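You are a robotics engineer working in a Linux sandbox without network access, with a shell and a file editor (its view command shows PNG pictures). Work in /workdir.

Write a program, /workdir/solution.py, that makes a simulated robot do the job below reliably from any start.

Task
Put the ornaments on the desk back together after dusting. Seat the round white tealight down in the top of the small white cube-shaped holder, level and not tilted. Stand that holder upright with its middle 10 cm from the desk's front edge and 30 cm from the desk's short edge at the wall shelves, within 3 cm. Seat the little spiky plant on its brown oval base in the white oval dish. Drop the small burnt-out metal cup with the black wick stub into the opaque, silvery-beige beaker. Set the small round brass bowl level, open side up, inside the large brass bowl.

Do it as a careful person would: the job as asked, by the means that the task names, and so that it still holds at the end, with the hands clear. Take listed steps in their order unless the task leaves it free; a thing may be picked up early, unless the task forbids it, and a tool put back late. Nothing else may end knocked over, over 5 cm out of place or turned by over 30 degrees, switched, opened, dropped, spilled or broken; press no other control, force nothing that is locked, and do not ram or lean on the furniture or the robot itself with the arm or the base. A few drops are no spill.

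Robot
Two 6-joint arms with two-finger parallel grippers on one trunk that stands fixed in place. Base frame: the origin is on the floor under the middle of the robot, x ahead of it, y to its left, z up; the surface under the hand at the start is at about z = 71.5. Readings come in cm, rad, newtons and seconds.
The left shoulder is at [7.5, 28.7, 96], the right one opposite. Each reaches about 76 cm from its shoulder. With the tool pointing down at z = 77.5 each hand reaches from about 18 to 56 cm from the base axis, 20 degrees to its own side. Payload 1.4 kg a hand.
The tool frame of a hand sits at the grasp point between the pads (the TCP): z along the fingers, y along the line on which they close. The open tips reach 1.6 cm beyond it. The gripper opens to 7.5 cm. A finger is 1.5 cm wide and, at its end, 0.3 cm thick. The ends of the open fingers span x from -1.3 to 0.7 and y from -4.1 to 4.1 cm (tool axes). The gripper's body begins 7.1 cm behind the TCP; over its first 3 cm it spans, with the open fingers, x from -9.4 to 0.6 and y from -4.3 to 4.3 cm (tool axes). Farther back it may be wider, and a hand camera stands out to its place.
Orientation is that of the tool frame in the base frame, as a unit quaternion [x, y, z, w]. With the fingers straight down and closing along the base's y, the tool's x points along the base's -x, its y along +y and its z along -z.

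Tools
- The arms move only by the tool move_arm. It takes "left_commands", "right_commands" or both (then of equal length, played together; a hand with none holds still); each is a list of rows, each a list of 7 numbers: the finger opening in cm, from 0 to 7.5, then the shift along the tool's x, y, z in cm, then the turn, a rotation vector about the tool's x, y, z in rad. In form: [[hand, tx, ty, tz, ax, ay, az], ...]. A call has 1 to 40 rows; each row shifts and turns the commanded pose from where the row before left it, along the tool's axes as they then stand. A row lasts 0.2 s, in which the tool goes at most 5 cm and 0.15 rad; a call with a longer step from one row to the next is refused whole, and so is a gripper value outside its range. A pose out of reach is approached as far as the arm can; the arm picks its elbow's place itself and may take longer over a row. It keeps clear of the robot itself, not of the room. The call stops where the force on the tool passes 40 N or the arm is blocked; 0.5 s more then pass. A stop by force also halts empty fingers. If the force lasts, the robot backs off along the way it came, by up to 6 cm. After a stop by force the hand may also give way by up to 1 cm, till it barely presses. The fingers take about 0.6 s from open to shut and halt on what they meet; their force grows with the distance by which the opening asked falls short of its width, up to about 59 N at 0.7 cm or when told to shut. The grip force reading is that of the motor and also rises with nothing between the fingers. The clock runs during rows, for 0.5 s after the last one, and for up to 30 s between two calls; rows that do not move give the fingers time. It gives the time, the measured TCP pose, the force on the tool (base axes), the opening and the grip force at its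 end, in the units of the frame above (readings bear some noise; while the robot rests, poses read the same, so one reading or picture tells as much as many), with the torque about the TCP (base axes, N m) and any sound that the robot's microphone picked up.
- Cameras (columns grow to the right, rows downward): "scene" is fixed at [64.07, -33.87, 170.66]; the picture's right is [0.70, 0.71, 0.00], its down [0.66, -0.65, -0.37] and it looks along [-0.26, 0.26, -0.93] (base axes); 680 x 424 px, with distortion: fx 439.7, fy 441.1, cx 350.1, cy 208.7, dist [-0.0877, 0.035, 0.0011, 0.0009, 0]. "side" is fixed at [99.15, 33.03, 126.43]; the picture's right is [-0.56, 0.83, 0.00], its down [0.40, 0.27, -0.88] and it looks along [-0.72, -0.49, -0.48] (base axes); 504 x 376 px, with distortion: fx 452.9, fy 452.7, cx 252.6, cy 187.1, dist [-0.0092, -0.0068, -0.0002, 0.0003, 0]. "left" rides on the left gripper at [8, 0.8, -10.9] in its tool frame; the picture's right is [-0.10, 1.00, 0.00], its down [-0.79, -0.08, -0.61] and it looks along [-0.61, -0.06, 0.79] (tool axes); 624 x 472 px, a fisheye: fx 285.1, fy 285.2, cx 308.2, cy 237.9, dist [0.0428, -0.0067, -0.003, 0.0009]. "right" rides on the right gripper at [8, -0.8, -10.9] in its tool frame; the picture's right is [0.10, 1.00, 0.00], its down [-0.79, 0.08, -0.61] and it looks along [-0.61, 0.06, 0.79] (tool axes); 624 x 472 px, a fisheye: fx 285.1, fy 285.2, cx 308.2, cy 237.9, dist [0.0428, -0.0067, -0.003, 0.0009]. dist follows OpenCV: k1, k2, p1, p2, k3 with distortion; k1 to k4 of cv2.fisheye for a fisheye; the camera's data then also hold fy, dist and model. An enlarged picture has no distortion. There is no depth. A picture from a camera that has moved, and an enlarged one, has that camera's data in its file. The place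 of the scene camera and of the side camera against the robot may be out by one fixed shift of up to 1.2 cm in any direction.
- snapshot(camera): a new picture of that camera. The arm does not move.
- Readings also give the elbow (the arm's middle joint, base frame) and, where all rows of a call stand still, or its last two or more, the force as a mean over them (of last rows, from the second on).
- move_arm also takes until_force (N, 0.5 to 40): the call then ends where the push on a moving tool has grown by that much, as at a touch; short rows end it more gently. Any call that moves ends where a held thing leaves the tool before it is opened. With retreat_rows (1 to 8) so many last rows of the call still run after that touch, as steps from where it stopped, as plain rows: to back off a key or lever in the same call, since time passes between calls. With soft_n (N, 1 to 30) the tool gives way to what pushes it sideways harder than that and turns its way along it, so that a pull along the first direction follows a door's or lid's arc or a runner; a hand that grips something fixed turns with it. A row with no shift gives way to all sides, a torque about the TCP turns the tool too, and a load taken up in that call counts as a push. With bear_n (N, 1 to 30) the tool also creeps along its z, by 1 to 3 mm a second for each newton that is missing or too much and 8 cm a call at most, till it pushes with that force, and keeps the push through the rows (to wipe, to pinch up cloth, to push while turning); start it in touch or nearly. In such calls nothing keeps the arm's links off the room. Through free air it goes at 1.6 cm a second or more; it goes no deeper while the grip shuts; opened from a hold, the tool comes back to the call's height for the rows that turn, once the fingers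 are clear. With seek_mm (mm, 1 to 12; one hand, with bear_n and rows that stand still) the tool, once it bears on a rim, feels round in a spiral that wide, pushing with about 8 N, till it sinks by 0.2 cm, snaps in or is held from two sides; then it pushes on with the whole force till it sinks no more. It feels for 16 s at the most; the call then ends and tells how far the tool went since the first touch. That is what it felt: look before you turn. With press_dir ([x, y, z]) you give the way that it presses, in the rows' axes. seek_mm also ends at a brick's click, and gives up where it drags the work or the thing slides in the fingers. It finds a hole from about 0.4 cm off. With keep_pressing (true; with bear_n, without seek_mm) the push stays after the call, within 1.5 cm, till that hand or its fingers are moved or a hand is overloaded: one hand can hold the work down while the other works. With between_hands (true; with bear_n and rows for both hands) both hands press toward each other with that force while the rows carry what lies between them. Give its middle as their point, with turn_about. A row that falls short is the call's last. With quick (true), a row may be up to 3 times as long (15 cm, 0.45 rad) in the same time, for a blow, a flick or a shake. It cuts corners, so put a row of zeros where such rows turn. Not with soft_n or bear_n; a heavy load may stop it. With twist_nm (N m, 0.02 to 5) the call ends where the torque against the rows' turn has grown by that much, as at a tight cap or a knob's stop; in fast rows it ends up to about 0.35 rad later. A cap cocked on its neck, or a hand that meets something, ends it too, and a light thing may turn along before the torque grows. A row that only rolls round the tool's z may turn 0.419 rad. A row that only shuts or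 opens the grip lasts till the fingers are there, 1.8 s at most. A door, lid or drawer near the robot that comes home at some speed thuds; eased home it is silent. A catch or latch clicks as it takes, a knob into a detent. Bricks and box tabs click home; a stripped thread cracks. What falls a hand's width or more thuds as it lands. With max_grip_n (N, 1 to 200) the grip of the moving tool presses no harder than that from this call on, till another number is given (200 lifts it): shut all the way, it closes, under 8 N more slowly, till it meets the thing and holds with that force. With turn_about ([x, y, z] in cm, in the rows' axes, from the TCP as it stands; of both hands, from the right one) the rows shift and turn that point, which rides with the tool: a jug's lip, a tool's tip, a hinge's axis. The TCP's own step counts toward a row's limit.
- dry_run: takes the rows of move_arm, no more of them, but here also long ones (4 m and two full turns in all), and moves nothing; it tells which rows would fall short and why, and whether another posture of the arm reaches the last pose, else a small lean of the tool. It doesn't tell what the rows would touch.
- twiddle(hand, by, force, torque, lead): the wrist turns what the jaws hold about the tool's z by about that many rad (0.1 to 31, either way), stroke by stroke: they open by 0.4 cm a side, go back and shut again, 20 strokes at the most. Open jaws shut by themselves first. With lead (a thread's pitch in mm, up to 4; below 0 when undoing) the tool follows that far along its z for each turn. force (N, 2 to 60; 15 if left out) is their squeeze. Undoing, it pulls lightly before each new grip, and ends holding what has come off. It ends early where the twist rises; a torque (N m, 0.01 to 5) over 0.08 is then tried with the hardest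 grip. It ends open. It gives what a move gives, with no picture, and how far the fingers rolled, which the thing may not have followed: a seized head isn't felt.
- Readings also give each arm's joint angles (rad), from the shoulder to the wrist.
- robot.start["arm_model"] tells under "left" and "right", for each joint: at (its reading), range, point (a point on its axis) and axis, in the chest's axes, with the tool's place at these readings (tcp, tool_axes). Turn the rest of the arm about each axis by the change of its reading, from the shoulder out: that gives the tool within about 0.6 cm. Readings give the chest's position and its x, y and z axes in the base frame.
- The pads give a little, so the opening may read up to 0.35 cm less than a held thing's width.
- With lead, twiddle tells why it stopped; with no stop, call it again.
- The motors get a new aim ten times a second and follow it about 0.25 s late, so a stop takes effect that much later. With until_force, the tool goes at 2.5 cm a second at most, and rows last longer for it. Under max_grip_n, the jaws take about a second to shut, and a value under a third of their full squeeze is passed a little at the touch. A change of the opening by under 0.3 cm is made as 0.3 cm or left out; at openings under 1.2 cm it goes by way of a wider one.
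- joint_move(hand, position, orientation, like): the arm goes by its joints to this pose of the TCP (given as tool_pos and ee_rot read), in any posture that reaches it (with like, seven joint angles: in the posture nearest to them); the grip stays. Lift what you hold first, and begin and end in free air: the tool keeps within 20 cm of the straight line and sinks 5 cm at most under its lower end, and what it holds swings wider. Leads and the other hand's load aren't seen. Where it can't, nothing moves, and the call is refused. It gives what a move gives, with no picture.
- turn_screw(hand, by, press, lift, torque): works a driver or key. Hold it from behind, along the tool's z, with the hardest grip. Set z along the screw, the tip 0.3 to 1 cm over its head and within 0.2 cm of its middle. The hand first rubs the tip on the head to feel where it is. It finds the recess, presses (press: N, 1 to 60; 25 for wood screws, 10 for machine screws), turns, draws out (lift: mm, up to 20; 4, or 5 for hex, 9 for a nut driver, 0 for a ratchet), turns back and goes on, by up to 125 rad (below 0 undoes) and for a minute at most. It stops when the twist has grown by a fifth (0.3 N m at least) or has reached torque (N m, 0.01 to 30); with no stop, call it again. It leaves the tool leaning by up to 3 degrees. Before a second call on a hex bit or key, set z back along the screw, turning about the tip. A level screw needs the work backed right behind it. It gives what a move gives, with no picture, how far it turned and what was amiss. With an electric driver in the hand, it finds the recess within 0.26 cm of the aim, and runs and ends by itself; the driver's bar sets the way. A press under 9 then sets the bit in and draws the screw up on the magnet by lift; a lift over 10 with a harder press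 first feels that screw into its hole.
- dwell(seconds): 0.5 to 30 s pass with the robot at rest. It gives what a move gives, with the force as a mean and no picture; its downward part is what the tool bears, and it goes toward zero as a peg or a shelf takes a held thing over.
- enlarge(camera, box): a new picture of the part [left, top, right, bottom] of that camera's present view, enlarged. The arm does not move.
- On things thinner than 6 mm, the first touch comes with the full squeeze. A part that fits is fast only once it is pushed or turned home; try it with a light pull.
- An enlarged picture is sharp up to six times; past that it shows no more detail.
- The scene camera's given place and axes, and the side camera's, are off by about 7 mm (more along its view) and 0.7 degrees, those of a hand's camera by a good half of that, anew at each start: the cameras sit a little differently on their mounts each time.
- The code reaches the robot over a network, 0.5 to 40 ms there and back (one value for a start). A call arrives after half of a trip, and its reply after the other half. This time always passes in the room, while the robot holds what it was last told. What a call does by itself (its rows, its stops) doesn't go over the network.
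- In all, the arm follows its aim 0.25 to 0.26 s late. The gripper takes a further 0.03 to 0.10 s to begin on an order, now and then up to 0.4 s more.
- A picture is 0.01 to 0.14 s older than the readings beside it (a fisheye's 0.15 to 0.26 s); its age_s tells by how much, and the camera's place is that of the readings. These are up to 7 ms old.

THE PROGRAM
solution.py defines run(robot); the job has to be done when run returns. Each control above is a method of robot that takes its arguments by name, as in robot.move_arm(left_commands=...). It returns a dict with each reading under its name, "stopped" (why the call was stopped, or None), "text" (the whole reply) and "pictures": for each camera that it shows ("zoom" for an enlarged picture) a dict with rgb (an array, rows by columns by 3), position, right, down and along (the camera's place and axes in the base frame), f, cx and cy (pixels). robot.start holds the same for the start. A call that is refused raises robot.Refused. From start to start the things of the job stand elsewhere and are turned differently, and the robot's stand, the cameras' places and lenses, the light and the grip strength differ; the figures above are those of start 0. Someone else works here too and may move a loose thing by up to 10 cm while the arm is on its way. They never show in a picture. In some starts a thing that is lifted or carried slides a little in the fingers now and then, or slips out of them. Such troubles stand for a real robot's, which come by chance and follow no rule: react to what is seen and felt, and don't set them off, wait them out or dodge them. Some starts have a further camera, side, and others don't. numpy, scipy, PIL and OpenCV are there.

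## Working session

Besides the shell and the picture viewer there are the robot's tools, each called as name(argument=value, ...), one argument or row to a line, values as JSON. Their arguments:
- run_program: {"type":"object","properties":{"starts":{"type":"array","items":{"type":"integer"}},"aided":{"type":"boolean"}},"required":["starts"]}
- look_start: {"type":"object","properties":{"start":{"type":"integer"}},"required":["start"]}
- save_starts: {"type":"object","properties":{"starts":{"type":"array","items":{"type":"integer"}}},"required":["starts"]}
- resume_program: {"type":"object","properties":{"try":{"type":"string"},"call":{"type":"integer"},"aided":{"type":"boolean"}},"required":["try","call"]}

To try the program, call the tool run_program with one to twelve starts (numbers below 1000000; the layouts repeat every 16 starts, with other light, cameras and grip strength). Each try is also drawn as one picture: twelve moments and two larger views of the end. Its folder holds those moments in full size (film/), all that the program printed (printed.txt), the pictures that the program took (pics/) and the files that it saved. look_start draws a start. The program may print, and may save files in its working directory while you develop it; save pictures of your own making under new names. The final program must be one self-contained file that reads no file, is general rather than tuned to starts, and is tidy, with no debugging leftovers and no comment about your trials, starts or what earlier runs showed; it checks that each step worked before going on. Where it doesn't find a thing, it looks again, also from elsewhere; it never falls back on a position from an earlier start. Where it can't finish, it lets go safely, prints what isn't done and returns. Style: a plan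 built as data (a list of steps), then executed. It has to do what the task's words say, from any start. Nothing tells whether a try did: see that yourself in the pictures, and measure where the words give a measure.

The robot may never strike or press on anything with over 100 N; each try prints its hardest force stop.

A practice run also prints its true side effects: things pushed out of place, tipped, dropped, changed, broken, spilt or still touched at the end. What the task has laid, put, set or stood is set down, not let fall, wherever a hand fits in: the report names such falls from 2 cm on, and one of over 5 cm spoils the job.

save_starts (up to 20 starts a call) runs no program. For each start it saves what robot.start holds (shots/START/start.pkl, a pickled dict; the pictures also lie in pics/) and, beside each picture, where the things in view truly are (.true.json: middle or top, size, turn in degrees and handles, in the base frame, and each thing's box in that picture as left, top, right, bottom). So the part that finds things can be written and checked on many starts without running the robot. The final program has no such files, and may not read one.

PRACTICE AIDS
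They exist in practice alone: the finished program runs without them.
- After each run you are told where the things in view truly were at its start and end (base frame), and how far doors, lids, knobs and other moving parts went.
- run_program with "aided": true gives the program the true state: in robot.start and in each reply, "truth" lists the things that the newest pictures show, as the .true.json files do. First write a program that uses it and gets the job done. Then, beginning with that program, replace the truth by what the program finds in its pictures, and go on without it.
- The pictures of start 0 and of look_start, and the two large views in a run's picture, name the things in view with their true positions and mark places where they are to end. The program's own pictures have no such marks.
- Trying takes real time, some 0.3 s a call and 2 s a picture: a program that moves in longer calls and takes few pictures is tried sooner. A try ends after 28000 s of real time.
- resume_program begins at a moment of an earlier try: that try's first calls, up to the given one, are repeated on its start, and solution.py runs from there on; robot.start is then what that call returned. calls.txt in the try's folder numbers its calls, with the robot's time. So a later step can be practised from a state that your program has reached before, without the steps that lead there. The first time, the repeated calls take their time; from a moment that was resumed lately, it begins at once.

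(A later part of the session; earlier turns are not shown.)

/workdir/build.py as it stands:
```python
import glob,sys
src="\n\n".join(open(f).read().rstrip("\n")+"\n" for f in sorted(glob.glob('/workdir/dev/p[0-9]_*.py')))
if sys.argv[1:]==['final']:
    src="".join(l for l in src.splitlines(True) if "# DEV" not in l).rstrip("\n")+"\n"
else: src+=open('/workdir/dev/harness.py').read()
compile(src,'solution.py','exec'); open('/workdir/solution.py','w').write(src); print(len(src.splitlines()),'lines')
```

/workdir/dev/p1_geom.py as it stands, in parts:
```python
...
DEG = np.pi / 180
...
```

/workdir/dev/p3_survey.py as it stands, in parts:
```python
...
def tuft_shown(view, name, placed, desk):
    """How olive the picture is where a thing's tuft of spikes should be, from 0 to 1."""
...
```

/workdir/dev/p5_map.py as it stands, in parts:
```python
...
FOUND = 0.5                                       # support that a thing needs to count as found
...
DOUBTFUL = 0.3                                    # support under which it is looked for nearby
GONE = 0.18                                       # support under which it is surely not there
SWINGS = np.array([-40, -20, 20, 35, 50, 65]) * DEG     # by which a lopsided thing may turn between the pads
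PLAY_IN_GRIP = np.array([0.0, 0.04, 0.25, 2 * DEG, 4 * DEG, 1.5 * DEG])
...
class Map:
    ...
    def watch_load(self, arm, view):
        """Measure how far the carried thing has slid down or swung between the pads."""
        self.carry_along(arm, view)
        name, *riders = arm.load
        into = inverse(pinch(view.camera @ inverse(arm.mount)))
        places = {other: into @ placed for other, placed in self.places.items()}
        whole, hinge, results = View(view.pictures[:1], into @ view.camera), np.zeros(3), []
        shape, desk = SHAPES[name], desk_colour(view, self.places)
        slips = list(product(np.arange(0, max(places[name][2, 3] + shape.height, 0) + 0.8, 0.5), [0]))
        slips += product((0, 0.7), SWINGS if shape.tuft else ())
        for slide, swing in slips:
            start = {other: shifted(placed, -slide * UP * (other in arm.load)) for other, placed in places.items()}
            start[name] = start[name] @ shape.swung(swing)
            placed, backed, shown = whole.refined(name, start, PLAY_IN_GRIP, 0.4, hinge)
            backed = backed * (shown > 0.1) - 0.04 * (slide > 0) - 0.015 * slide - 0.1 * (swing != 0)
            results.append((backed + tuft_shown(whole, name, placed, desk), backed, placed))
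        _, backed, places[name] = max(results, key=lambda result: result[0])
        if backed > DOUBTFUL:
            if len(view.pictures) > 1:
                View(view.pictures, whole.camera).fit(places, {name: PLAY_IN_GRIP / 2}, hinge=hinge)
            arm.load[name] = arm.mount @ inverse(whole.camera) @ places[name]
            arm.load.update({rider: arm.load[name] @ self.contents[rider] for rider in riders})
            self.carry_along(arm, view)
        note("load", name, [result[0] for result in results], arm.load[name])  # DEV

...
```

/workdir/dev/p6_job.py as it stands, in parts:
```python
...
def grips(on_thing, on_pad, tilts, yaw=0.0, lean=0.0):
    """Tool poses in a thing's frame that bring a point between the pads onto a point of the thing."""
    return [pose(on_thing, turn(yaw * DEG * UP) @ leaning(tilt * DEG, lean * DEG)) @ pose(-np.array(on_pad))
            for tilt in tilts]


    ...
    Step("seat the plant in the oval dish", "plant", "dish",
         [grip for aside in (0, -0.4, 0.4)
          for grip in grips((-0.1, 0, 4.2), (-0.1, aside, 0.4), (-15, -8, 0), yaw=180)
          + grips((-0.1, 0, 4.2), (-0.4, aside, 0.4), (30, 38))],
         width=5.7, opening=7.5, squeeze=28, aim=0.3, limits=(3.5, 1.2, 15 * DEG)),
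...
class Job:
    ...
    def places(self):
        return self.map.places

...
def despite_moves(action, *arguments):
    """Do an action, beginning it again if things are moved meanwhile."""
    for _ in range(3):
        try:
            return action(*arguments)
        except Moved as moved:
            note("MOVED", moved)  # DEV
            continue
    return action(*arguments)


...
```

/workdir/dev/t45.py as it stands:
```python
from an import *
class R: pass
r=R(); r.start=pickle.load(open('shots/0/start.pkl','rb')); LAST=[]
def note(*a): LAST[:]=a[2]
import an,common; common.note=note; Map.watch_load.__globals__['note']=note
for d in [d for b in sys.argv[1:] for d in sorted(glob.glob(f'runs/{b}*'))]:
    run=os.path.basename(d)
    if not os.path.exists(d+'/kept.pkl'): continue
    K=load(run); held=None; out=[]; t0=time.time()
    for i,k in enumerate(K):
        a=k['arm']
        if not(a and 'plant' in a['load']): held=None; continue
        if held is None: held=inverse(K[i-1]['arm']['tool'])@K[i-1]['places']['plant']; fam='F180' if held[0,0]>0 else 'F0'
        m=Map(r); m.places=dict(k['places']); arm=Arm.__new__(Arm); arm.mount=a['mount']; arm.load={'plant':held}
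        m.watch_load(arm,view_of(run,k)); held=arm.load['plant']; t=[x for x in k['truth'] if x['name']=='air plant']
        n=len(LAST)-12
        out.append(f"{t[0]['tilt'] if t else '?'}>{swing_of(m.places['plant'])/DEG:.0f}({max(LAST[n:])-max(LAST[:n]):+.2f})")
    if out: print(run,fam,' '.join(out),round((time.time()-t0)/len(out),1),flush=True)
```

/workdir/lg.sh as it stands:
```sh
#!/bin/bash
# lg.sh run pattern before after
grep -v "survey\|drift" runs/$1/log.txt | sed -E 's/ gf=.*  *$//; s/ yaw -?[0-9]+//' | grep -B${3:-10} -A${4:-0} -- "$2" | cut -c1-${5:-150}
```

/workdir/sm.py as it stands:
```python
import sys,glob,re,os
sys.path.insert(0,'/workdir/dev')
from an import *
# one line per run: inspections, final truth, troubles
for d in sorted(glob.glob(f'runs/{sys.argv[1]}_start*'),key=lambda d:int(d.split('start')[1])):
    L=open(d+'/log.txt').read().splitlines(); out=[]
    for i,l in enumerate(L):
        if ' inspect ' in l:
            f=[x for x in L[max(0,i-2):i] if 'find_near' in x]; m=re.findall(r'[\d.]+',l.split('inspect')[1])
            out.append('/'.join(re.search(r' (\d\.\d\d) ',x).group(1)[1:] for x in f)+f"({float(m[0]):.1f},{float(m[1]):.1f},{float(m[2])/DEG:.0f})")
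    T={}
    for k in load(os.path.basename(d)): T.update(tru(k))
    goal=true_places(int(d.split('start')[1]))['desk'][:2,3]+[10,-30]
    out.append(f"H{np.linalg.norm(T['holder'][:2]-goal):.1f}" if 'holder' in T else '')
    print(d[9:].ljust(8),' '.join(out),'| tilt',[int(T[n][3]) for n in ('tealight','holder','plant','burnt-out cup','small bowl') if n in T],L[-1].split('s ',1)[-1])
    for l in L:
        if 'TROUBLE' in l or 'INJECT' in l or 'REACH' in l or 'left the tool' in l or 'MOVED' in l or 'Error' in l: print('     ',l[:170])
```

View /workdir/pics/a.png

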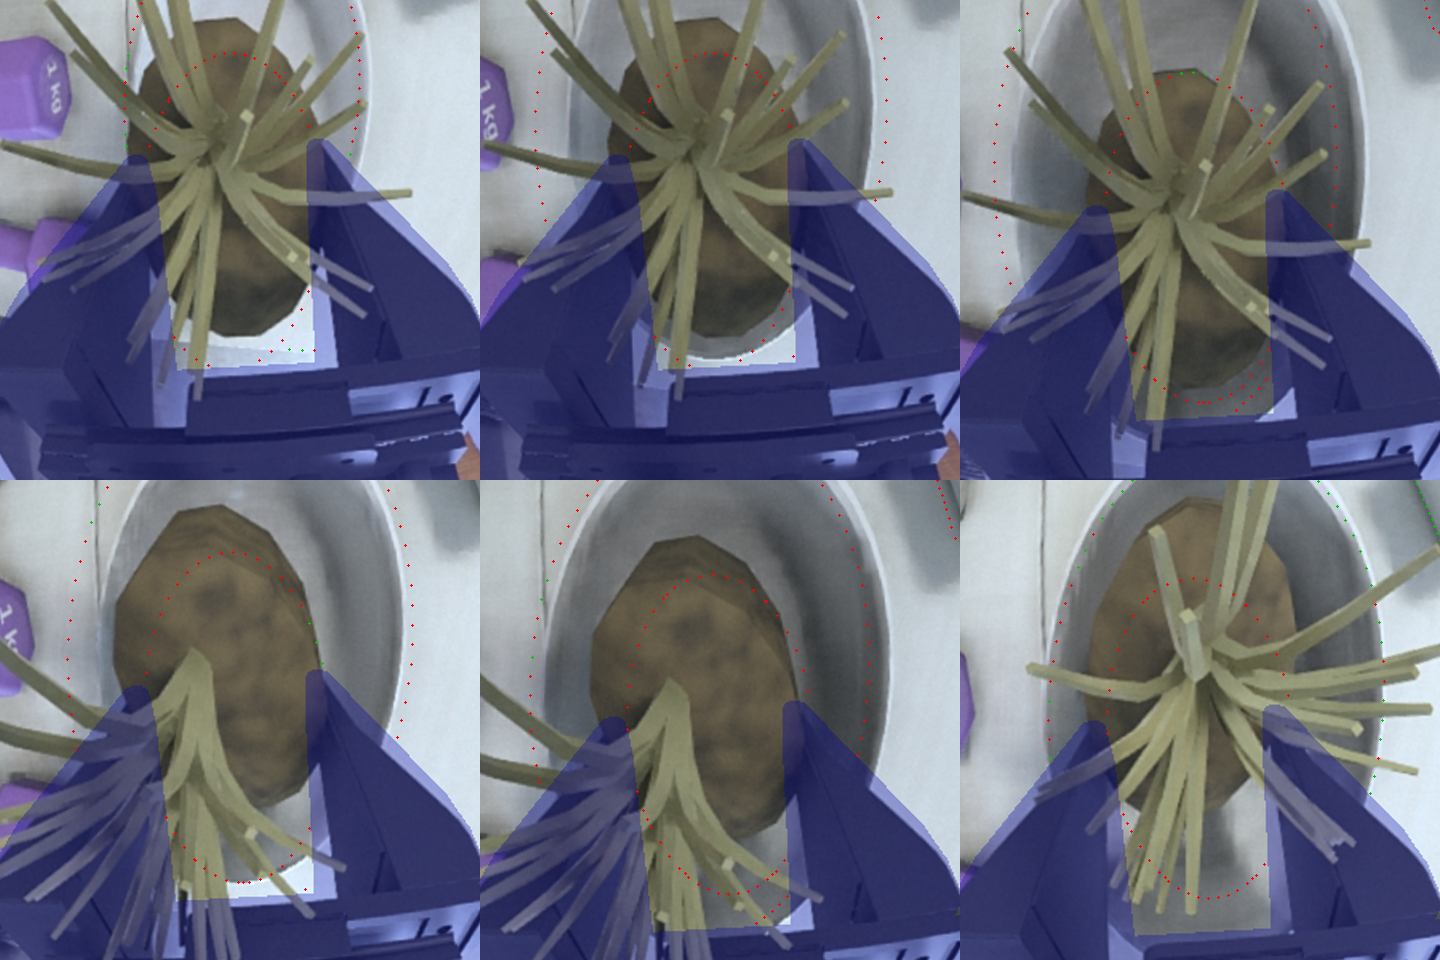

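```bash
cd /workdir && python - <<'E'
import sys; sys.path.insert(0,'/workdir/dev'); from ed import sub
sub('p5_map.py','''            results.append((backed + tuft_shown(whole, name, placed, desk), backed, placed))
        _, backed, places[name] = max(results, key=lambda result: result[0])
        if backed > DOUBTFUL:
''','''            results.append((backed + tuft_shown(whole, name, placed, desk), backed, placed))
        score, backed, places[name] = max(results, key=lambda result: result[0])
        if backed > DOUBTFUL or score > max(results[0][0] + DOUBTFUL, FOUND):
''')
E
python build.py; timeout 560 python dev/t45.py 031 018_start8 027 2>&1 | cut -c1-200
```

```text
1838 lines
031_start1012 F0 1>7(-0.08) 6>0(-0.11) 6>0(-0.13) 6>-0(-0.09) 6>-0(-0.07) 6>-0(-0.16) 0.5
031_start1016 F0 2>5(-0.05) 2>18(+0.00) 2>16(-0.20) 2>16(-0.17) 2>16(-0.17) 2>16(-0.14) 0.5
031_start35 F180 1>-2(-0.19) 0>-1(-0.22) 2>-1(-0.21) 1>0(-0.26) 1>0(-0.37) 1>0(-0.27) 0.5
031_start5 F180 0>-1(-0.19) 2>0(-0.19) 1>-0(-0.31) 2>1(-0.21) 2>1(-0.15) 2>1(-0.18) 1>0(-0.15) 0.5
031_start77 F180 1>-1(-0.42) 1>0(-0.34) 1>0(-0.23) 0>0(-0.34) 1>0(-0.23) 1>-0(-0.40) 0.5
031_start79 F0 2>3(-0.04) 3>2(-0.04) 4>1(-0.08) 5>0(-0.12) 5>0(-0.12) 5>0(-0.13) 5>0(-0.07) 0.5
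031_start82 F180 1>-1(-0.30) 3>2(-0.27) 2>-0(-0.32) 1>-0(-0.29) 2>-0(-0.29) 1>-1(-0.30) 0.5
031_start88 F0 2>4(-0.07) 3>18(+0.00) 4>16(-0.19) 5>15(-0.19) 4>14(-0.10) 5>16(-0.16) 5>20(-0.16) 20>8(-0.24) 19>8(-0.15) 16>11(-0.08) 16>11(-0.07) 9>10(-0.09) 2>9(-0.12) 0.5
031_start89 F180 1>-0(-0.18) 2>1(-0.23) 2>0(-0.30) 3>4(-0.19) 5>-0(-0.25) 6>-1(-0.32) 5>-0(-0.31) 0.5
031_start90 F180 1>0(-0.29) 2>-2(-0.29) 1>-0(-0.28) 1>0(-0.34) 1>-0(-0.29) 0>3(-0.33) 0.5
031_start91 F180 49>48(+0.54) 48>45(-0.11) 48>45(-0.11) 48>45(-0.12) 48>44(-0.09) 46>41(-0.11) 0.5
031_start92 F0 2>4(-0.04) 3>4(-0.06) 7>0(-0.14) 8>-0(-0.11) 8>-0(-0.12) 7>-0(-0.01) 0.5
018_start80 F180 1>-2(-0.27) 2>0(-0.28) 1>0(-0.30) 1>1(-0.34) 1>1(-0.42) 0>0(-0.41) 0.5
018_start81 F180 1>-1(-0.37) 3>-1(-0.19) 1>-1(-0.23) 0>0(-0.29) 0>1(-0.25) 0>1(-0.29) 0.5
018_start82 F180 1>2(-0.34) 55>69(+0.38) 54>62(-0.13) 53>60(-0.07) 46>54(-0.11) 46>53(-0.12) 0.5
018_start83 F180 1>-2(-0.17) 2>2(-0.25) 2>2(-0.27) 1>1(-0.24) 1>2(-0.32) 1>1(-0.28) 0.5
018_start84 F0 46>39(+0.15) 47>38(-0.16) 46>39(-0.10) 46>40(-0.12) 45>40(-0.08) 45>38(-0.12) 45>37(-0.08) 0.5
018_start85 F180 1>-2(-0.30) 2>-0(-0.24) 3>-1(-0.41) 3>0(-0.38) 4>1(-0.18) 3>-0(-0.31) 0.5
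018_start86 F180 1>-1(-0.25) 1>-0(-0.27) 1>-0(-0.26) 1>0(-0.27) 1>1(-0.30) 0>-0(-0.32) 0.5
018_start87 F180 1>1(-0.41) 1>0(-0.24) 1>1(-0.32) 1>2(-0.30) 1>3(-0.29) 0>2(-0.29) 0.5
027_start82 F180 55>21(-0.08) 54>21(+0.03) 54>21(-0.09) 54>22(-0.05) 49>19(-0.08) 46>18(-0.11) 16>18(-0.11) 15>18(+0.07) 15>18(+0.03) 15>17(+0.24) 15>17(+0.22) 0.3
```

```bash
cd /workdir && python - <<'E'
import sys; sys.path.insert(0,'/workdir/dev'); from ed import sub
sub('p5_map.py','SWINGS = np.array([-40, -20, 20, 35, 50, 65]) * DEG     # by','SWINGS = np.array([-45, 40, 52, 64]) * DEG        # by')
E
sed -i 's/n=len(LAST)-12/n=len(LAST)-2*len(SWINGS)/' dev/t45.py
python build.py; timeout 580 python dev/t45.py 031 018 017 014 2>&1 | grep -v "F180 [0-9]>.* [0-9]>.* [0-9]>" | cut -c1-170
```

```text
1838 lines
031_start1012 F0 1>7(-0.28) 6>0(-0.26) 6>0(-0.39) 6>-0(-0.18) 6>-0(-0.23) 6>-0(-0.27) 0.4
031_start1016 F0 2>5(-0.24) 2>8(-0.31) 2>7(-0.46) 2>6(-0.42) 2>6(-0.35) 2>6(-0.20) 0.5
031_start79 F0 2>3(-0.26) 3>2(-0.27) 4>1(-0.43) 5>0(-0.43) 5>0(-0.33) 5>0(-0.30) 5>0(-0.18) 0.4
031_start88 F0 2>4(-0.21) 3>0(-0.17) 4>0(-0.23) 5>-0(-0.25) 4>-0(-0.25) 5>-0(-0.21) 5>-1(-0.18) 20>-8(-0.27) 19>-11(-0.06) 16>-7(-0.10) 16>-8(-0.19) 9>-9(-0.17) 2>-9(-0.1
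031_start91 F180 49>47(+0.55) 48>45(-0.40) 48>45(-0.47) 48>45(-0.46) 48>44(-0.44) 46>41(-0.36) 0.4
031_start92 F0 2>4(-0.30) 3>4(-0.30) 7>0(-0.31) 8>-0(-0.32) 8>-0(-0.28) 7>-0(-0.09) 0.5
018_start76 F0 2>5(-0.32) 3>0(-0.27) 4>1(-0.28) 4>0(-0.40) 4>1(-0.37) 6>0(-0.24) 0.4
018_start79 F0 2>4(-0.36) 4>1(-0.45) 5>1(-0.40) 5>0(-0.44) 5>0(-0.33) 5>0(-0.28) 4>-0(-0.23) 0.4
018_start82 F180 1>2(-0.73) 55>53(+0.59) 54>54(-0.49) 53>53(-0.49) 46>47(-0.21) 46>46(-0.31) 0.4
018_start84 F0 46>40(+0.17) 47>39(-0.35) 46>39(-0.39) 46>41(-0.30) 45>42(-0.28) 45>40(-0.18) 45>40(-0.17) 0.5
017_start68 F0 2>5(-0.34) 4>2(-0.24) 4>1(-0.23) 4>1(-0.26) 4>1(-0.23) 5>1(-0.20) 0.4
017_start72 F0 2>4(-0.18) 2>2(-0.15) 3>4(-0.23) 3>4(-0.27) 3>3(-0.25) 3>3(-0.15) 0.4
014_start47 F0 2>3(-0.34) 4>1(-0.50) 5>1(-0.46) 5>-0(-0.42) 5>-0(-0.27) 5>-0(-0.14) 0.4
014_start52 F0 1>4(-0.25) 2>1(-0.27) 3>1(-0.31) 3>1(-0.20) 3>1(-0.19) 4>-0(-0.12) 0.4
014_start56 F0 2>8(-0.31) 3>4(-0.48) 5>2(-0.50) 6>1(-0.38) 6>1(-0.28) 4>1(-0.09) 0.4
```

```bash
cd /workdir && python - <<'E'
import sys; sys.path.insert(0,'/workdir/dev'); from ed import sub
sub('p6_job.py','''         [grip for aside in (0, -0.4, 0.4)
          for grip in grips((-0.1, 0, 4.2), (-0.1, aside, 0.4), (-15, -8, 0), yaw=180)
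          + grips((-0.1, 0, 4.2), (-0.4, aside, 0.4), (30, 38))],''','''         [grip for across in (0, -0.4, 0.4)
          for grip in grips((-0.1, 0, 4.2), (-0.1, across, 0.4), (-15, -8, 0), yaw=180)
          + grips((-0.1, 0, 4.2), (-0.4, across, 0.4), (30, 38))],''')
sub('p6_job.py','''        except Moved as moved:
            note("MOVED", moved)  # DEV
''','''        except Moved:
            note("MOVED", __import__("sys").exc_info()[1])  # DEV
''')
E
python build.py
```

```text
1838 lines
```

run_program(
  starts=[93,94,95,96,97,98,99,100,101,102,103,104],
  aided=true,
)

```text
start 93: the program ran to its end; ended at 394 s after 256 calls; force stops 0; side effects: none; picture: runs/035_start93/film.png
truly, at the start (base frame, cm): tealight middle [43.8, -4.3, 72.3], turned 103.0 degrees; tealight holder top [37.3, 6.5, 75.3], turned 90.0 degrees; tealight holder middle [37.3, 6.5, 74.5], turned 90.0 degrees; desk top [76.5, -35.0, 71.5], turned -90.0 degrees; air plant middle [42.0, 27.2, 77.2], turned -141.0 degrees; white dish top [55.0, 20.0, 72.1], turned -90.0 degrees; spent tealight middle [36.6, -3.3, 72.3], turned -5.0 degrees; candle glass middle [56.1, 1.0, 76.2], turned -76.0 degrees; small metal bowl middle [42.5, -24.0, 74.2], turned -90.0 degrees; metal bowl top [63.0, -24.0, 71.9], turned -90.0 degrees; oval dish middle [55.0, 20.0, 74.3], turned -90.0 degrees
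truly, at the end (base frame, cm): tealight middle [44.4, 9.8, 76.1], turned 61.0 degrees; tealight holder top [44.5, 9.7, 75.3], turned 61.0 degrees; tealight holder middle [44.5, 9.7, 74.5], turned 61.0 degrees; desk top [76.5, -35.0, 71.5], turned -90.0 degrees; air plant middle [55.7, 19.9, 77.8], turned -79.0 degrees; spent tealight middle [56.1, 1.1, 73.1], turned -28.0 degrees; candle glass middle [56.1, 1.0, 76.2], turned -76.0 degrees; small metal bowl middle [63.6, -24.1, 74.6], turned -38.0 degrees; metal bowl top [63.0, -24.0, 71.9], turned -90.0 degrees; timer dial middle [45.4, -76.6, 75.9], turned to 0.0 degrees (shut 0.0, open 270.0)
truly, parts that move: timer dial turns from 0 (shut) to 270 (open) degrees: 0 at the start, 0 to 0 on the way, 0 at the end
All done.

start 94: the program ran to its end; ended at 438 s after 258 calls; force stops 0; side effects: none; picture: runs/035_start94/film.png
truly, at the start (base frame, cm): tealight middle [31.0, 6.5, 72.3], turned 2.0 degrees; tealight holder top [29.9, -2.8, 75.3], turned 62.0 degrees; tealight holder middle [29.9, -2.8, 74.5], turned 62.0 degrees; desk top [66.5, -35.0, 71.5], turned -90.0 degrees; air plant middle [32.3, 32.0, 77.2], turned 135.0 degrees; white dish top [45.0, 20.0, 72.1], turned -90.0 degrees; spent tealight middle [28.4, -11.5, 72.3], turned 2.0 degrees; candle glass middle [39.7, -5.2, 76.2], turned 92.0 degrees; small metal bowl middle [29.6, -33.0, 74.2], turned -89.0 degrees; metal bowl top [53.0, -24.0, 71.9], turned -90.0 degrees; oval dish middle [45.0, 20.0, 74.3], turned -90.0 degrees; large metal bowl middle [53.0, -24.0, 75.2], turned -90.0 degrees; massage ball middle [61.0, 7.0, 75.2], turned -90.0 degrees; massage ball middle [61.0, -1.0, 75.2], turned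 -90.0 degrees; ball tray middle [61.0, 3.0, 73.0], turned -90.0 degrees; dumbbell middle [64.0, 20.0, 74.1], turned 5.0 degrees
truly, at the end (base frame, cm): tealight middle [33.8, 10.0, 76.1], turned -167.0 degrees; tealight holder top [34.0, 10.1, 75.3], turned 74.0 degrees; tealight holder middle [34.0, 10.1, 74.5], turned 74.0 degrees; desk top [66.5, -35.0, 71.5], turned -90.0 degrees; air plant middle [45.6, 19.8, 77.8], turned -85.0 degrees; spent tealight middle [39.7, -5.1, 73.1], turned -177.0 degrees; candle glass middle [39.7, -5.2, 76.2], turned 92.0 degrees; small metal bowl middle [53.6, -24.0, 74.6], turned -131.0 degrees; metal bowl top [52.9, -24.0, 71.9], turned -91.0 degrees; timer dial middle [35.4, -76.6, 75.9], turned to 0.0 degrees (shut 0.0, open 270.0); stretch timer middle [35.0, -80.0, 73.3], turned -90.0 degrees; start key middle [33.7, -84.5, 75.1], slid to -0.0 (shut 0.0, open 0.2)
truly, parts that move: timer dial turns from 0 (shut) to 270 (open) degrees: 0 at the start, 0 to 0 on the way, 0 at the end; start key slides from 0 (shut) to 2 (open) mm: -0 at the start, -0 to -0 on the way, -0 at the end
Setback: the right arm stopped on its way (stopped in row 15 (right hand): the held thing left the 
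All done.

start 95: the program ran to its end; ended at 385 s after 240 calls; force stops 0; side effects: none; picture: runs/035_start95/film.png
truly, at the start (base frame, cm): tealight middle [43.0, 12.4, 72.3], turned -98.0 degrees; tealight holder top [41.8, 1.8, 75.3], turned 22.0 degrees; tealight holder middle [41.8, 1.8, 74.5], turned 22.0 degrees; desk top [76.5, -35.0, 71.5], turned -90.0 degrees; air plant middle [38.9, 28.7, 77.2], turned 53.0 degrees; white dish top [55.9, 14.2, 72.1], turned 93.0 degrees; spent tealight middle [45.4, -7.4, 72.3], turned 14.0 degrees; candle glass middle [54.7, -4.7, 76.2], turned 109.0 degrees; small metal bowl middle [41.8, -22.0, 74.2], turned -75.0 degrees; metal bowl top [63.0, -24.0, 71.9], turned -90.0 degrees; oval dish middle [55.9, 14.2, 74.3], turned 93.0 degrees; large metal bowl middle [63.0, -24.0, 75.2], turned -90.0 degrees
truly, at the end (base frame, cm): tealight middle [44.7, 9.6, 76.1], turned -30.0 degrees; tealight holder top [44.5, 9.5, 75.3], turned 105.0 degrees; tealight holder middle [44.5, 9.5, 74.5], turned 105.0 degrees; desk top [76.5, -35.0, 71.5], turned -90.0 degrees; air plant middle [56.0, 13.7, 77.8], turned -80.0 degrees; spent tealight middle [54.5, -5.0, 73.1], turned 37.0 degrees; candle glass middle [54.7, -4.7, 76.2], turned 109.0 degrees; small metal bowl middle [63.5, -24.0, 74.6], turned -19.0 degrees; metal bowl top [63.0, -24.0, 71.9], turned -90.0 degrees; timer dial middle [45.4, -76.6, 75.9], turned to 0.0 degrees (shut 0.0, open 270.0)
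truly, parts that move: timer dial turns from 0 (shut) to 270 (open) degrees: 0 at the start, 0 to 0 on the way, 0 at the end
All done.

start 96: the program ran to its end; ended at 394 s after 247 calls; force stops 0; side effects: none; picture: runs/035_start96/film.png
truly, at the start (base frame, cm): tealight middle [51.4, 0.8, 72.3], turned 65.0 degrees; tealight holder top [33.1, -0.3, 75.3], turned -137.0 degrees; tealight holder middle [33.1, -0.3, 74.5], turned -137.0 degrees; desk top [71.5, -40.0, 71.5], turned -90.0 degrees; air plant middle [33.7, 16.9, 77.2], turned -164.0 degrees; white dish top [50.0, 15.0, 72.1], turned -90.0 degrees; spent tealight middle [34.6, -14.8, 72.3], turned 110.0 degrees; candle glass middle [48.0, -10.8, 76.2], turned 127.0 degrees; small metal bowl middle [35.4, -41.9, 74.2], turned -177.0 degrees; metal bowl top [58.0, -29.0, 71.9], turned -90.0 degrees; large metal bowl middle [58.0, -29.0, 75.2], turned -90.0 degrees; oval dish middle [50.0, 15.0, 74.3], turned -90.0 degrees
truly, at the end (base frame, cm): tealight middle [39.0, 4.9, 76.1], turned -37.0 degrees; tealight holder top [39.1, 5.2, 75.3], turned 45.0 degrees; tealight holder middle [39.1, 5.2, 74.5], turned 45.0 degrees; desk top [71.5, -40.0, 71.5], turned -90.0 degrees; air plant middle [50.0, 14.5, 77.8], turned -82.0 degrees; spent tealight middle [47.9, -10.9, 73.1], turned -72.0 degrees; candle glass middle [48.0, -10.8, 76.2], turned 127.0 degrees; small metal bowl middle [58.5, -28.9, 74.6], turned -117.0 degrees; metal bowl top [58.0, -29.0, 71.9], turned -90.0 degrees; timer dial middle [40.4, -81.6, 75.9], turned to 0.0 degrees (shut 0.0, open 270.0)
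truly, parts that move: timer dial turns from 0 (shut) to 270 (open) degrees: 0 at the start, 0 to 0 on the way, 0 at the end
All done.

start 97: the program ran to its end; ended at 406 s after 260 calls; force stops 0; side effects: none; picture: runs/035_start97/film.png
truly, at the start (base frame, cm): tealight middle [59.3, -3.3, 72.3], turned -123.0 degrees; tealight holder top [37.7, -1.6, 75.3], turned 68.0 degrees; tealight holder middle [37.7, -1.6, 74.5], turned 68.0 degrees; desk top [76.5, -40.0, 71.5], turned -90.0 degrees; air plant middle [39.0, 22.5, 77.2], turned -160.0 degrees; white dish top [54.8, 21.9, 72.1], turned 71.0 degrees; spent tealight middle [42.6, -11.4, 72.3], turned 75.0 degrees; candle glass middle [55.7, -12.1, 76.2], turned 172.0 degrees; small metal bowl middle [39.7, -27.5, 74.2], turned -180.0 degrees; metal bowl top [63.0, -29.0, 71.9], turned -90.0 degrees; oval dish middle [54.8, 21.9, 74.3], turned 71.0 degrees; large metal bowl middle [63.0, -29.0, 75.2], turned -90.0 degrees
truly, at the end (base frame, cm): tealight middle [43.5, 4.9, 76.1], turned -180.0 degrees; tealight holder top [43.7, 4.9, 75.3], turned 46.0 degrees; tealight holder middle [43.7, 4.9, 74.5], turned 46.0 degrees; desk top [76.5, -40.0, 71.5], turned -90.0 degrees; air plant middle [55.0, 21.7, 77.8], turned 61.0 degrees; white dish top [54.8, 21.9, 72.1], turned 71.0 degrees; spent tealight middle [55.6, -12.1, 73.1], turned 121.0 degrees; candle glass middle [55.7, -12.1, 76.2], turned 172.0 degrees; small metal bowl middle [63.4, -29.1, 74.6], turned -123.0 degrees; metal bowl top [63.0, -29.0, 71.9], turned -90.0 degrees
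All done.

start 98: the program ran to its end; ended at 397 s after 242 calls; force stops 0; side effects: none; picture: runs/035_start98/film.png
truly, at the start (base frame, cm): tealight middle [42.0, -10.5, 72.3], turned 64.0 degrees; tealight holder top [39.6, -3.7, 75.3], turned 178.0 degrees; tealight holder middle [39.6, -3.7, 74.5], turned 178.0 degrees; desk top [71.5, -35.0, 71.5], turned -90.0 degrees; air plant middle [33.4, 30.6, 77.2], turned 90.0 degrees; white dish top [51.3, 12.9, 72.1], turned 92.0 degrees; spent tealight middle [35.6, -12.5, 72.3], turned -100.0 degrees; candle glass middle [54.1, -3.8, 76.2], turned 7.0 degrees; small metal bowl middle [36.5, -33.0, 74.2], turned 6.0 degrees; metal bowl top [58.0, -24.0, 71.9], turned -90.0 degrees; oval dish middle [51.3, 12.9, 74.3], turned 92.0 degrees; large metal bowl middle [58.0, -24.0, 75.2], turned -90.0 degrees
truly, at the end (base frame, cm): tealight middle [39.0, 9.9, 76.1], turned 101.0 degrees; tealight holder top [39.1, 9.8, 75.3], turned -89.0 degrees; tealight holder middle [39.1, 9.8, 74.5], turned -89.0 degrees; desk top [71.5, -35.0, 71.5], turned -90.0 degrees; air plant middle [51.9, 12.5, 77.8], turned -91.0 degrees; spent tealight middle [54.1, -3.7, 73.1], turned -33.0 degrees; candle glass middle [54.1, -3.8, 76.2], turned 7.0 degrees; small metal bowl middle [58.8, -24.0, 74.6], turned 75.0 degrees; metal bowl top [58.0, -24.0, 71.9], turned -90.0 degrees; timer dial middle [40.4, -76.6, 75.9], turned to 0.0 degrees (shut 0.0, open 270.0); stretch timer middle [40.0, -80.0, 73.3], turned -90.0 degrees
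truly, parts that move: timer dial turns from 0 (shut) to 270 (open) degrees: 0 at the start, 0 to 0 on the way, 0 at the end
All done.

start 99: the program ran to its end; ended at 413 s after 266 calls; force stops 0; side effects: none; picture: runs/035_start99/film.png
truly, at the start (base frame, cm): tealight middle [32.1, 4.7, 72.3], turned -150.0 degrees; tealight holder top [37.1, -4.9, 75.3], turned -97.0 degrees; tealight holder middle [37.1, -4.9, 74.5], turned -97.0 degrees; desk top [71.5, -35.0, 71.5], turned -90.0 degrees; air plant middle [36.8, 20.9, 77.2], turned 154.0 degrees; white dish top [50.0, 20.0, 72.1], turned -90.0 degrees; spent tealight middle [31.1, -11.4, 72.3], turned -161.0 degrees; candle glass middle [49.9, -3.0, 76.2], turned -80.0 degrees; small metal bowl middle [35.2, -23.5, 74.2], turned -84.0 degrees; metal bowl top [58.0, -24.0, 71.9], turned -90.0 degrees; oval dish middle [50.0, 20.0, 74.3], turned -90.0 degrees; large metal bowl middle [58.0, -24.0, 75.2], turned -90.0 degrees
truly, at the end (base frame, cm): tealight middle [38.7, 10.0, 76.1], turned 155.0 degrees; tealight holder top [38.9, 10.0, 75.3], turned 45.0 degrees; tealight holder middle [38.9, 10.0, 74.5], turned 45.0 degrees; desk top [71.5, -35.0, 71.5], turned -90.0 degrees; air plant middle [50.1, 19.9, 77.8], turned -82.0 degrees; white dish top [50.0, 20.0, 72.1], turned -90.0 degrees; spent tealight middle [49.9, -3.1, 73.1], turned -64.0 degrees; candle glass middle [49.9, -3.0, 76.2], turned -80.0 degrees; small metal bowl middle [58.5, -23.9, 74.6], turned -26.0 degrees; metal bowl top [58.0, -24.0, 71.9], turned -90.0 degrees; timer dial middle [40.4, -76.6, 75.9], turned to 0.0 degrees (shut 0.0, open 270.0); stretch timer middle [40.0, -80.0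, 73.3], turned -90.0 degrees; start key middle [38.7, -84.5, 75.1], slid to -0.0 (shut 0.0, open 0.2)
truly, parts that move: timer dial turns from 0 (shut) to 270 (open) degrees: 0 at the start, 0 to 0 on the way, 0 at the end; start key slides from 0 (shut) to 2 (open) mm: -0 at the start, -0 to -0 on the way, -0 at the end
All done.

start 100: the program ran to its end; ended at 382 s after 248 calls; force stops 0; side effects: none; picture: runs/035_start100/film.png
truly, at the start (base frame, cm): tealight middle [53.2, 9.7, 72.3], turned 179.0 degrees; tealight holder top [40.4, 4.1, 75.3], turned -3.0 degrees; tealight holder middle [40.4, 4.1, 74.5], turned -3.0 degrees; desk top [71.5, -30.0, 71.5], turned -90.0 degrees; air plant middle [35.2, 28.4, 77.2], turned -17.0 degrees; white dish top [49.6, 29.4, 72.1], turned -98.0 degrees; spent tealight middle [37.9, -3.2, 72.3], turned -2.0 degrees; candle glass middle [50.5, -1.0, 76.2], turned -87.0 degrees; small metal bowl middle [35.6, -18.6, 74.2], turned -175.0 degrees; metal bowl top [57.8, -18.1, 71.9], turned 178.0 degrees; oval dish middle [49.6, 29.4, 74.3], turned -98.0 degrees; large metal bowl middle [57.8, -18.1, 75.2], turned 178.0 degrees; massage ball middle [66.0, 12.0, 75.2], turned -90.0 degrees; dumbbell middle [69.0, 25.0, 74.1], turned 5.0 degrees
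truly, at the end (base frame, cm): tealight middle [38.8, 14.9, 76.1], turned 137.0 degrees; tealight holder top [38.9, 14.8, 75.3], turned 0.0 degrees; tealight holder middle [38.9, 14.8, 74.5], turned 0.0 degrees; desk top [71.5, -30.0, 71.5], turned -90.0 degrees; air plant middle [49.8, 29.8, 77.8], turned 80.0 degrees; spent tealight middle [50.5, -1.2, 73.1], turned 43.0 degrees; candle glass middle [50.5, -1.0, 76.2], turned -87.0 degrees; small metal bowl middle [58.2, -18.2, 74.6], turned -119.0 degrees; metal bowl top [57.8, -18.1, 71.9], turned 178.0 degrees; timer dial middle [40.4, -71.6, 75.9], turned to 0.0 degrees (shut 0.0, open 270.0); stretch timer middle [40.0, -75.0, 73.3], turned -90.0 degrees; start key middle [38.7, -79.5, 75.1], slid to -0.0 (shut 0.0, open 0.2)
truly, parts that move: timer dial turns from 0 (shut) to 270 (open) degrees: 0 at the start, 0 to 0 on the way, 0 at the end; start key slides from 0 (shut) to 2 (open) mm: -0 at the start, -0 to -0 on the way, -0 at the end
All done.

start 101: the program ran to its end; ended at 373 s after 228 calls; force stops 0; side effects: none; picture: runs/035_start101/film.png
truly, at the start (base frame, cm): tealight middle [46.3, 10.5, 72.3], turned 78.0 degrees; tealight holder top [33.5, -1.5, 75.3], turned -16.0 degrees; tealight holder middle [33.5, -1.5, 74.5], turned -16.0 degrees; desk top [66.5, -35.0, 71.5], turned -90.0 degrees; air plant middle [32.0, 30.0, 77.2], turned 105.0 degrees; white dish top [44.4, 25.0, 72.1], turned -80.0 degrees; spent tealight middle [31.8, -9.5, 72.3], turned -116.0 degrees; candle glass middle [44.6, -2.1, 76.2], turned -36.0 degrees; small metal bowl middle [33.5, -30.5, 74.2], turned 89.0 degrees; metal bowl top [53.0, -24.0, 71.9], turned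 -90.0 degrees; oval dish middle [44.4, 25.0, 74.3], turned -80.0 degrees; large metal bowl middle [53.0, -24.0, 75.2], turned -90.0 degrees; massage ball middle [61.0, 7.0, 75.2], turned -90.0 degrees; massage ball middle [61.0, -1.0, 75.2], turned -90.0 degrees; ball tray middle [61.0, 3.0, 73.0], turned -90.0 degrees; dumbbell middle [64.0, 20.0, 74.1], turned 5.0 degrees
truly, at the end (base frame, cm): tealight middle [34.4, 9.8, 76.1], turned -3.0 degrees; tealight holder top [34.2, 9.9, 75.3], turned -29.0 degrees; tealight holder middle [34.2, 9.9, 74.5], turned -29.0 degrees; desk top [66.5, -35.0, 71.5], turned -90.0 degrees; air plant middle [44.4, 24.6, 77.8], turned -89.0 degrees; white dish top [44.4, 25.0, 72.1], turned -80.0 degrees; spent tealight middle [44.5, -2.0, 73.1], turned -40.0 degrees; candle glass middle [44.6, -2.1, 76.2], turned -36.0 degrees; small metal bowl middle [53.6, -24.2, 74.6], turned 128.0 degrees; metal bowl top [53.0, -24.0, 71.9], turned -91.0 degrees; timer dial middle [35.5, -76.5, 75.9], turned to 0.0 degrees (shut 0.0, open 270.0); stretch timer middle [35.0, -80.0, 73.3], turned -90.0 degrees; start key middle [33.7, -84.5, 75.1], slid to -0.0 (shut 0.0, open 0.2)
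truly, parts that move: timer dial turns from 0 (shut) to 270 (open) degrees: 0 at the start, 0 to 0 on the way, 0 at the end; start key slides from 0 (shut) to 2 (open) mm: -0 at the start, -0 to -0 on the way, -0 at the end
All done.

start 102: the program ran to its end; ended at 408 s after 246 calls; force stops 0; side effects: none; picture: runs/035_start102/film.png
truly, at the start (base frame, cm): tealight middle [42.6, 4.3, 72.3], turned -41.0 degrees; tealight holder top [28.7, -1.8, 75.3], turned 63.0 degrees; tealight holder middle [28.7, -1.8, 74.5], turned 63.0 degrees; desk top [66.5, -35.0, 71.5], turned -90.0 degrees; air plant middle [29.3, 23.0, 77.2], turned -104.0 degrees; white dish top [43.9, 27.8, 72.1], turned 87.0 degrees; spent tealight middle [34.3, -8.9, 72.3], turned 109.0 degrees; candle glass middle [43.0, -7.1, 76.2], turned -170.0 degrees; small metal bowl middle [30.2, -30.1, 74.2], turned 86.0 degrees; metal bowl top [53.0, -24.0, 71.9], turned -90.0 degrees; oval dish middle [43.9, 27.8, 74.3], turned 87.0 degrees; large metal bowl middle [53.0, -24.0, 75.2], turned -90.0 degrees; massage ball middle [61.0, 7.0, 75.2], turned -90.0 degrees; massage ball middle [61.0, -1.0, 75.2], turned -90.0 degrees; dumbbell middle [64.0, 20.0, 74.1], turned 5.0 degrees; ball tray middle [61.0, 3.0, 73.0], turned -90.0 degrees
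truly, at the end (base frame, cm): tealight middle [34.1, 9.8, 76.1], turned -152.0 degrees; tealight holder top [33.8, 9.9, 75.3], turned 165.0 degrees; tealight holder middle [33.8, 9.9, 74.5], turned 165.0 degrees; desk top [66.5, -35.0, 71.5], turned -90.0 degrees; air plant middle [43.6, 28.2, 77.8], turned 88.0 degrees; white dish top [43.9, 27.8, 72.1], turned 87.0 degrees; spent tealight middle [42.9, -7.0, 73.1], turned -88.0 degrees; candle glass middle [43.0, -7.1, 76.2], turned -170.0 degrees; small metal bowl middle [53.8, -24.3, 74.6], turned 135.0 degrees; metal bowl top [52.9, -24.0, 71.9], turned -91.0 degrees; timer dial middle [35.4, -76.6, 75.9], turned to 0.0 degrees (shut 0.0, open 270.0); stretch timer middle [35.0, -80.0, 73.3], turned -90.0 degrees; oval dish middle [43.9, 27.8, 74.3], turned 87.0 degrees; start key middle [33.7, -84.5, 75.1], slid to -0.0 (shut 0.0, open 0.2)
truly, parts that move: timer dial turns from 0 (shut) to 270 (open) degrees: 0 at the start, 0 to 0 on the way, 0 at the end; start key slides from 0 (shut) to 2 (open) mm: -0 at the start, -0 to -0 on the way, -0 at the end
All done.

start 103: the program ran to its end; ended at 368 s after 240 calls; force stops 0; side effects: none; picture: runs/035_start103/film.png
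truly, at the start (base frame, cm): tealight middle [53.8, 6.3, 72.3], turned 7.0 degrees; tealight holder top [31.7, 10.6, 75.3], turned -52.0 degrees; tealight holder middle [31.7, 10.6, 74.5], turned -52.0 degrees; air plant middle [35.5, 34.0, 77.2], turned -152.0 degrees; white dish top [50.0, 20.0, 72.1], turned -90.0 degrees; spent tealight middle [31.9, -10.0, 72.3], turned -108.0 degrees; candle glass middle [48.0, -3.3, 76.2], turned -128.0 degrees; small metal bowl middle [36.4, -30.9, 74.2], turned -162.0 degrees; metal bowl top [58.0, -24.0, 71.9], turned -90.0 degrees; large metal bowl middle [58.0, -24.0, 75.2], turned -90.0 degrees; massage ball middle [66.0, -1.0, 75.2], turned -90.0 degrees; oval dish middle [50.0, 20.0, 74.3], turned -90.0 degrees
truly, at the end (base frame, cm): tealight middle [38.7, 10.1, 76.1], turned 93.0 degrees; tealight holder top [38.9, 10.2, 75.3], turned 148.0 degrees; tealight holder middle [38.9, 10.2, 74.5], turned 148.0 degrees; desk top [71.5, -35.0, 71.5], turned -90.0 degrees; air plant middle [49.8, 19.7, 77.8], turned -90.0 degrees; spent tealight middle [47.7, -3.0, 73.1], turned -40.0 degrees; candle glass middle [48.0, -3.3, 76.2], turned -128.0 degrees; small metal bowl middle [58.8, -23.9, 74.6], turned -105.0 degrees; metal bowl top [58.0, -24.0, 71.9], turned -90.0 degrees; timer dial middle [40.4, -76.6, 75.9], turned to 0.0 degrees (shut 0.0, open 270.0); stretch timer middle [40.0, -80.0, 73.3], turned -90.0 degrees
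truly, parts that move: timer dial turns from 0 (shut) to 270 (open) degrees: 0 at the start, 0 to 0 on the way, 0 at the end
All done.

start 104: the program ran to its end; ended at 484 s after 302 calls; force stops 0; side effects: none; picture: runs/035_start104/film.png
truly, at the start (base frame, cm): tealight middle [56.2, 16.5, 72.3], turned -69.0 degrees; tealight holder top [43.9, 3.5, 75.3], turned -22.0 degrees; tealight holder middle [43.9, 3.5, 74.5], turned -22.0 degrees; desk top [76.5, -30.0, 71.5], turned -90.0 degrees; air plant middle [38.9, 29.3, 77.2], turned -1.0 degrees; white dish top [51.7, 31.5, 72.1], turned -95.0 degrees; spent tealight middle [38.3, -7.7, 72.3], turned -14.0 degrees; candle glass middle [55.4, -0.3, 76.2], turned 33.0 degrees; small metal bowl middle [40.1, -24.3, 74.2], turned -87.0 degrees; metal bowl top [61.4, -19.2, 71.9], turned -174.0 degrees; oval dish middle [51.7, 31.5, 74.3], turned -95.0 degrees
truly, at the end (base frame, cm): tealight middle [44.4, 14.6, 76.1], turned 90.0 degrees; tealight holder top [44.5, 14.6, 75.3], turned 150.0 degrees; tealight holder middle [44.5, 14.6, 74.5], turned 150.0 degrees; desk top [76.5, -30.0, 71.5], turned -90.0 degrees; air plant middle [51.4, 31.1, 77.8], turned -86.0 degrees; spent tealight middle [55.3, -0.5, 73.1], turned 39.0 degrees; candle glass middle [55.4, -0.3, 76.2], turned 33.0 degrees; small metal bowl middle [62.2, -19.2, 74.6], turned -28.0 degrees; metal bowl top [61.4, -19.2, 71.9], turned -174.0 degrees; timer dial middle [45.4, -71.6, 75.9], turned to 0.0 degrees (shut 0.0, open 270.0); stretch timer middle [45.0, -75.0, 73.3], turned -90.0 degrees; start key middle [43.7, -79.5, 75.1], slid to -0.0 (shut 0.0, open 0.2)
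truly, parts that move: timer dial turns from 0 (shut) to 270 (open) degrees: 0 at the start, 0 to 0 on the way, 0 at the end; start key slides from 0 (shut) to 2 (open) mm: -0 at the start, -0 to -0 on the way, -0 at the end
Setback: the hand stays 0.7 cm from its aim
All done.
```

```bash
cd /workdir; python sm.py 035; ./lg.sh 035_start104 "TROUBLE" 26 0 140 | grep -v locate
```

```text
start93  .00(0.2,0.3,3) .73/.96(0.4,0.0,0) .57(0.8,0.1,1) .98(0.3,0.2,2) .99(0.5,0.0,2) H0.6 | tilt [0, 0, 0, 0, 0] real 1198.21 cpu 102.77
start94  .83(0.0,0.2,2) .70/.97(0.2,0.0,0) .61(0.5,0.3,2) .99(0.2,0.0,1) .99(0.5,0.1,1) H0.1 | tilt [0, 0, 0, 0, 0] real 1324.53 cpu 120.27
         m206 r n=15 g=0.0 d=[-1.21  3.12 -8.36] pos=[29.41, -40.5, 87.75] F=[1.5, -0.1, -3.0] gap=0.0 gf=41.6 stopped in row 15 (right hand): the held thing left the tool; the
      #206 358s TROUBLE the right arm stopped on its way (stopped in row 15 (right hand): the held thing left the tool; the commanded pose is now the measured one)
start95  .99(0.2,0.3,3) .74/.97(0.6,0.0,0) .65(0.2,0.3,3) .87(0.1,0.1,1) .96(0.5,0.1,1) H0.7 | tilt [0, 0, 0, 0, 0] real 1116.13 cpu 103.65
start96  .94(0.3,0.2,1) .71/.96(0.2,0.0,0) .64(0.1,0.2,2) .96(0.2,0.1,1) .97(0.7,0.1,4) H0.2 | tilt [0, 0, 0, 0, 0] real 1196.76 cpu 107.21
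start97  .97(0.3,0.2,1) .66/.95(0.4,0.0,0) .67(0.3,0.1,1) .98(0.0,0.3,1) .98(0.4,0.0,1) H0.3 | tilt [0, 0, 0, 0, 0] real 1172.69 cpu 105.89
start98  .92(0.2,0.1,4) .64/.00(0.1,0.0,0) .60(0.5,0.4,2) .96(0.1,0.2,1) .97(0.8,0.1,3) H0.2 | tilt [0, 0, 0, 0, 0] real 1118.76 cpu 104.10
start99  .92(0.3,0.3,0) .71/.99(0.4,0.0,0) .62(0.2,0.3,3) .99(0.2,0.2,1) .97(0.4,0.1,1) H0.1 | tilt [0, 0, 0, 0, 0] real 1227.14 cpu 109.34
start100 .79(0.1,0.1,1) .76/.99(0.2,0.0,0) .64(0.1,0.3,2) .95(0.2,0.2,0) .98(0.4,0.1,3) H0.2 | tilt [0, 0, 0, 0, 0] real 1138.00 cpu 108.57
start101 .97(0.1,0.2,1) .71/.91(0.2,0.0,0) .73(0.3,0.4,2) .97(0.1,0.1,1) .99(0.6,0.0,1) H0.2 | tilt [0, 0, 0, 0, 0] real 1082.85 cpu 99.76
start102 .94(0.1,0.2,2) .67/.99(0.2,0.0,0) .60(0.3,0.3,3) .98(0.0,0.1,1) .99(0.7,0.0,1) H0.2 | tilt [0, 0, 0, 0, 0] real 1202.13 cpu 110.02
start103 .97(0.3,0.2,3) .64/.96(0.5,0.0,0) .59(0.3,0.2,1) .98(0.3,0.1,1) .97(0.8,0.1,2) H0.2 | tilt [0, 0, 0, 0, 0] real 1141.49 cpu 108.50
start104 .94(0.1,0.3,1) .64/.98(0.5,0.0,0) .60(0.6,0.3,4) .80(0.2,0.3,1) .99(0.8,0.0,1) H0.6 | tilt [0, 0, 0, 0, 0] real 1336.30 cpu 125.42
      #61 91s TROUBLE the hand stays 0.7 cm from its aim
#40 63s load tealight [0.84 0.78] [0.59 0.03 2.23] tilt 157.1
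   m41 l n=11 g=0.0 d=[-2.26  0.18 -5.55] pos=[55.07, 16.25, 81.75] F=[-0.6, 0.9, -1.9] gap=3.68
   m42 l n=22 g=0.0 d=[  6.44 -13.45  -3.89] pos=[44.07, 3.58, 82.79] F=[-0.3, 0.3, -1.7] gap=3.68
#43 71s load tealight [0.82 0.77] [0.59 0.03 2.19] tilt 156.5
   m44 l n=5 g=0.0 d=[ 0.67 -0.62  1.7 ] pos=[43.9, 3.05, 82.11] F=[0.9, 0.3, 1.3] gap=3.68
   m45 l n=5 g=0.0 d=[ 0.82 -0.2   0.92] pos=[43.56, 3.27, 81.06] F=[0.0, -0.1, 1.6] gap=3.68
#47 76s load tealight [0.81 0.76] [0.57 0.04 2.17] tilt 157.0
#47 76s close_in 13 [ 0.02  0.01 -0.12] 2.49
   m48 l n=4 g=0.0 d=[0.18 0.08 0.46] pos=[43.13, 3.32, 80.12] F=[-3.3, 2.0, 0.6] gap=3.68
   m49 l n=4 g=0.0 d=[0.02 0.3  0.54] pos=[43.58, 3.1, 80.08] F=[-3.9, 2.2, 1.8] gap=3.68
   m50 l n=4 g=0.0 d=[0.28 0.13 0.42] pos=[43.61, 3.11, 80.04] F=[-4.7, 2.9, 3.5] gap=3.68
   m51 l n=4 g=0.0 d=[0.29 0.12 0.42] pos=[43.73, 3.12, 79.97] F=[-4.5, 1.6, 4.5] gap=3.68
   m52 l n=4 g=0.0 d=[0.36 0.06 0.39] pos=[43.79, 3.13, 79.91] F=[-2.1, 0.9, 6.7] gap=3.68
   m53 l n=4 g=0.0 d=[0.41 0.03 0.37] pos=[43.84, 3.19, 79.75] F=[-1.1, -0.3, 9.2] gap=3.68
   m54 l n=4 g=0.0 d=[-0.33 -0.01 -0.73] pos=[43.86, 3.2, 79.79] F=[-0.7, -0.6, 7.2] gap=3.68
#56 86s load tealight [0.77 0.71 0.35] [0.43 0.01 2.18] tilt 162.5
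#56 86s close_in 13 [ 0.    0.56 -0.45] 7.64
   m57 l n=6 g=0.0 d=[0.34 0.2  0.3 ] pos=[43.94, 3.06, 79.87] F=[-4.9, 3.2, 5.5] gap=3.68
   m58 l n=4 g=0.0 d=[0.57 0.22 0.33] pos=[43.98, 3.13, 79.81] F=[-0.5, -1.5, 8.9] gap=3.71
   m59 l n=4 g=0.0 d=[-0.26  0.02 -0.76] pos=[43.99, 3.15, 79.86] F=[1.9, -3.5, 6.4] gap=3.71
#61 91s load tealight [0.78 0.73 0.70] [ 0.38 -0.01  2.17] tilt 164.6
#61 91s close_in 13 [ 0.04  0.46 -0.57] 4.28
#61 91s TROUBLE the hand stays 0.7 cm from its aim
```

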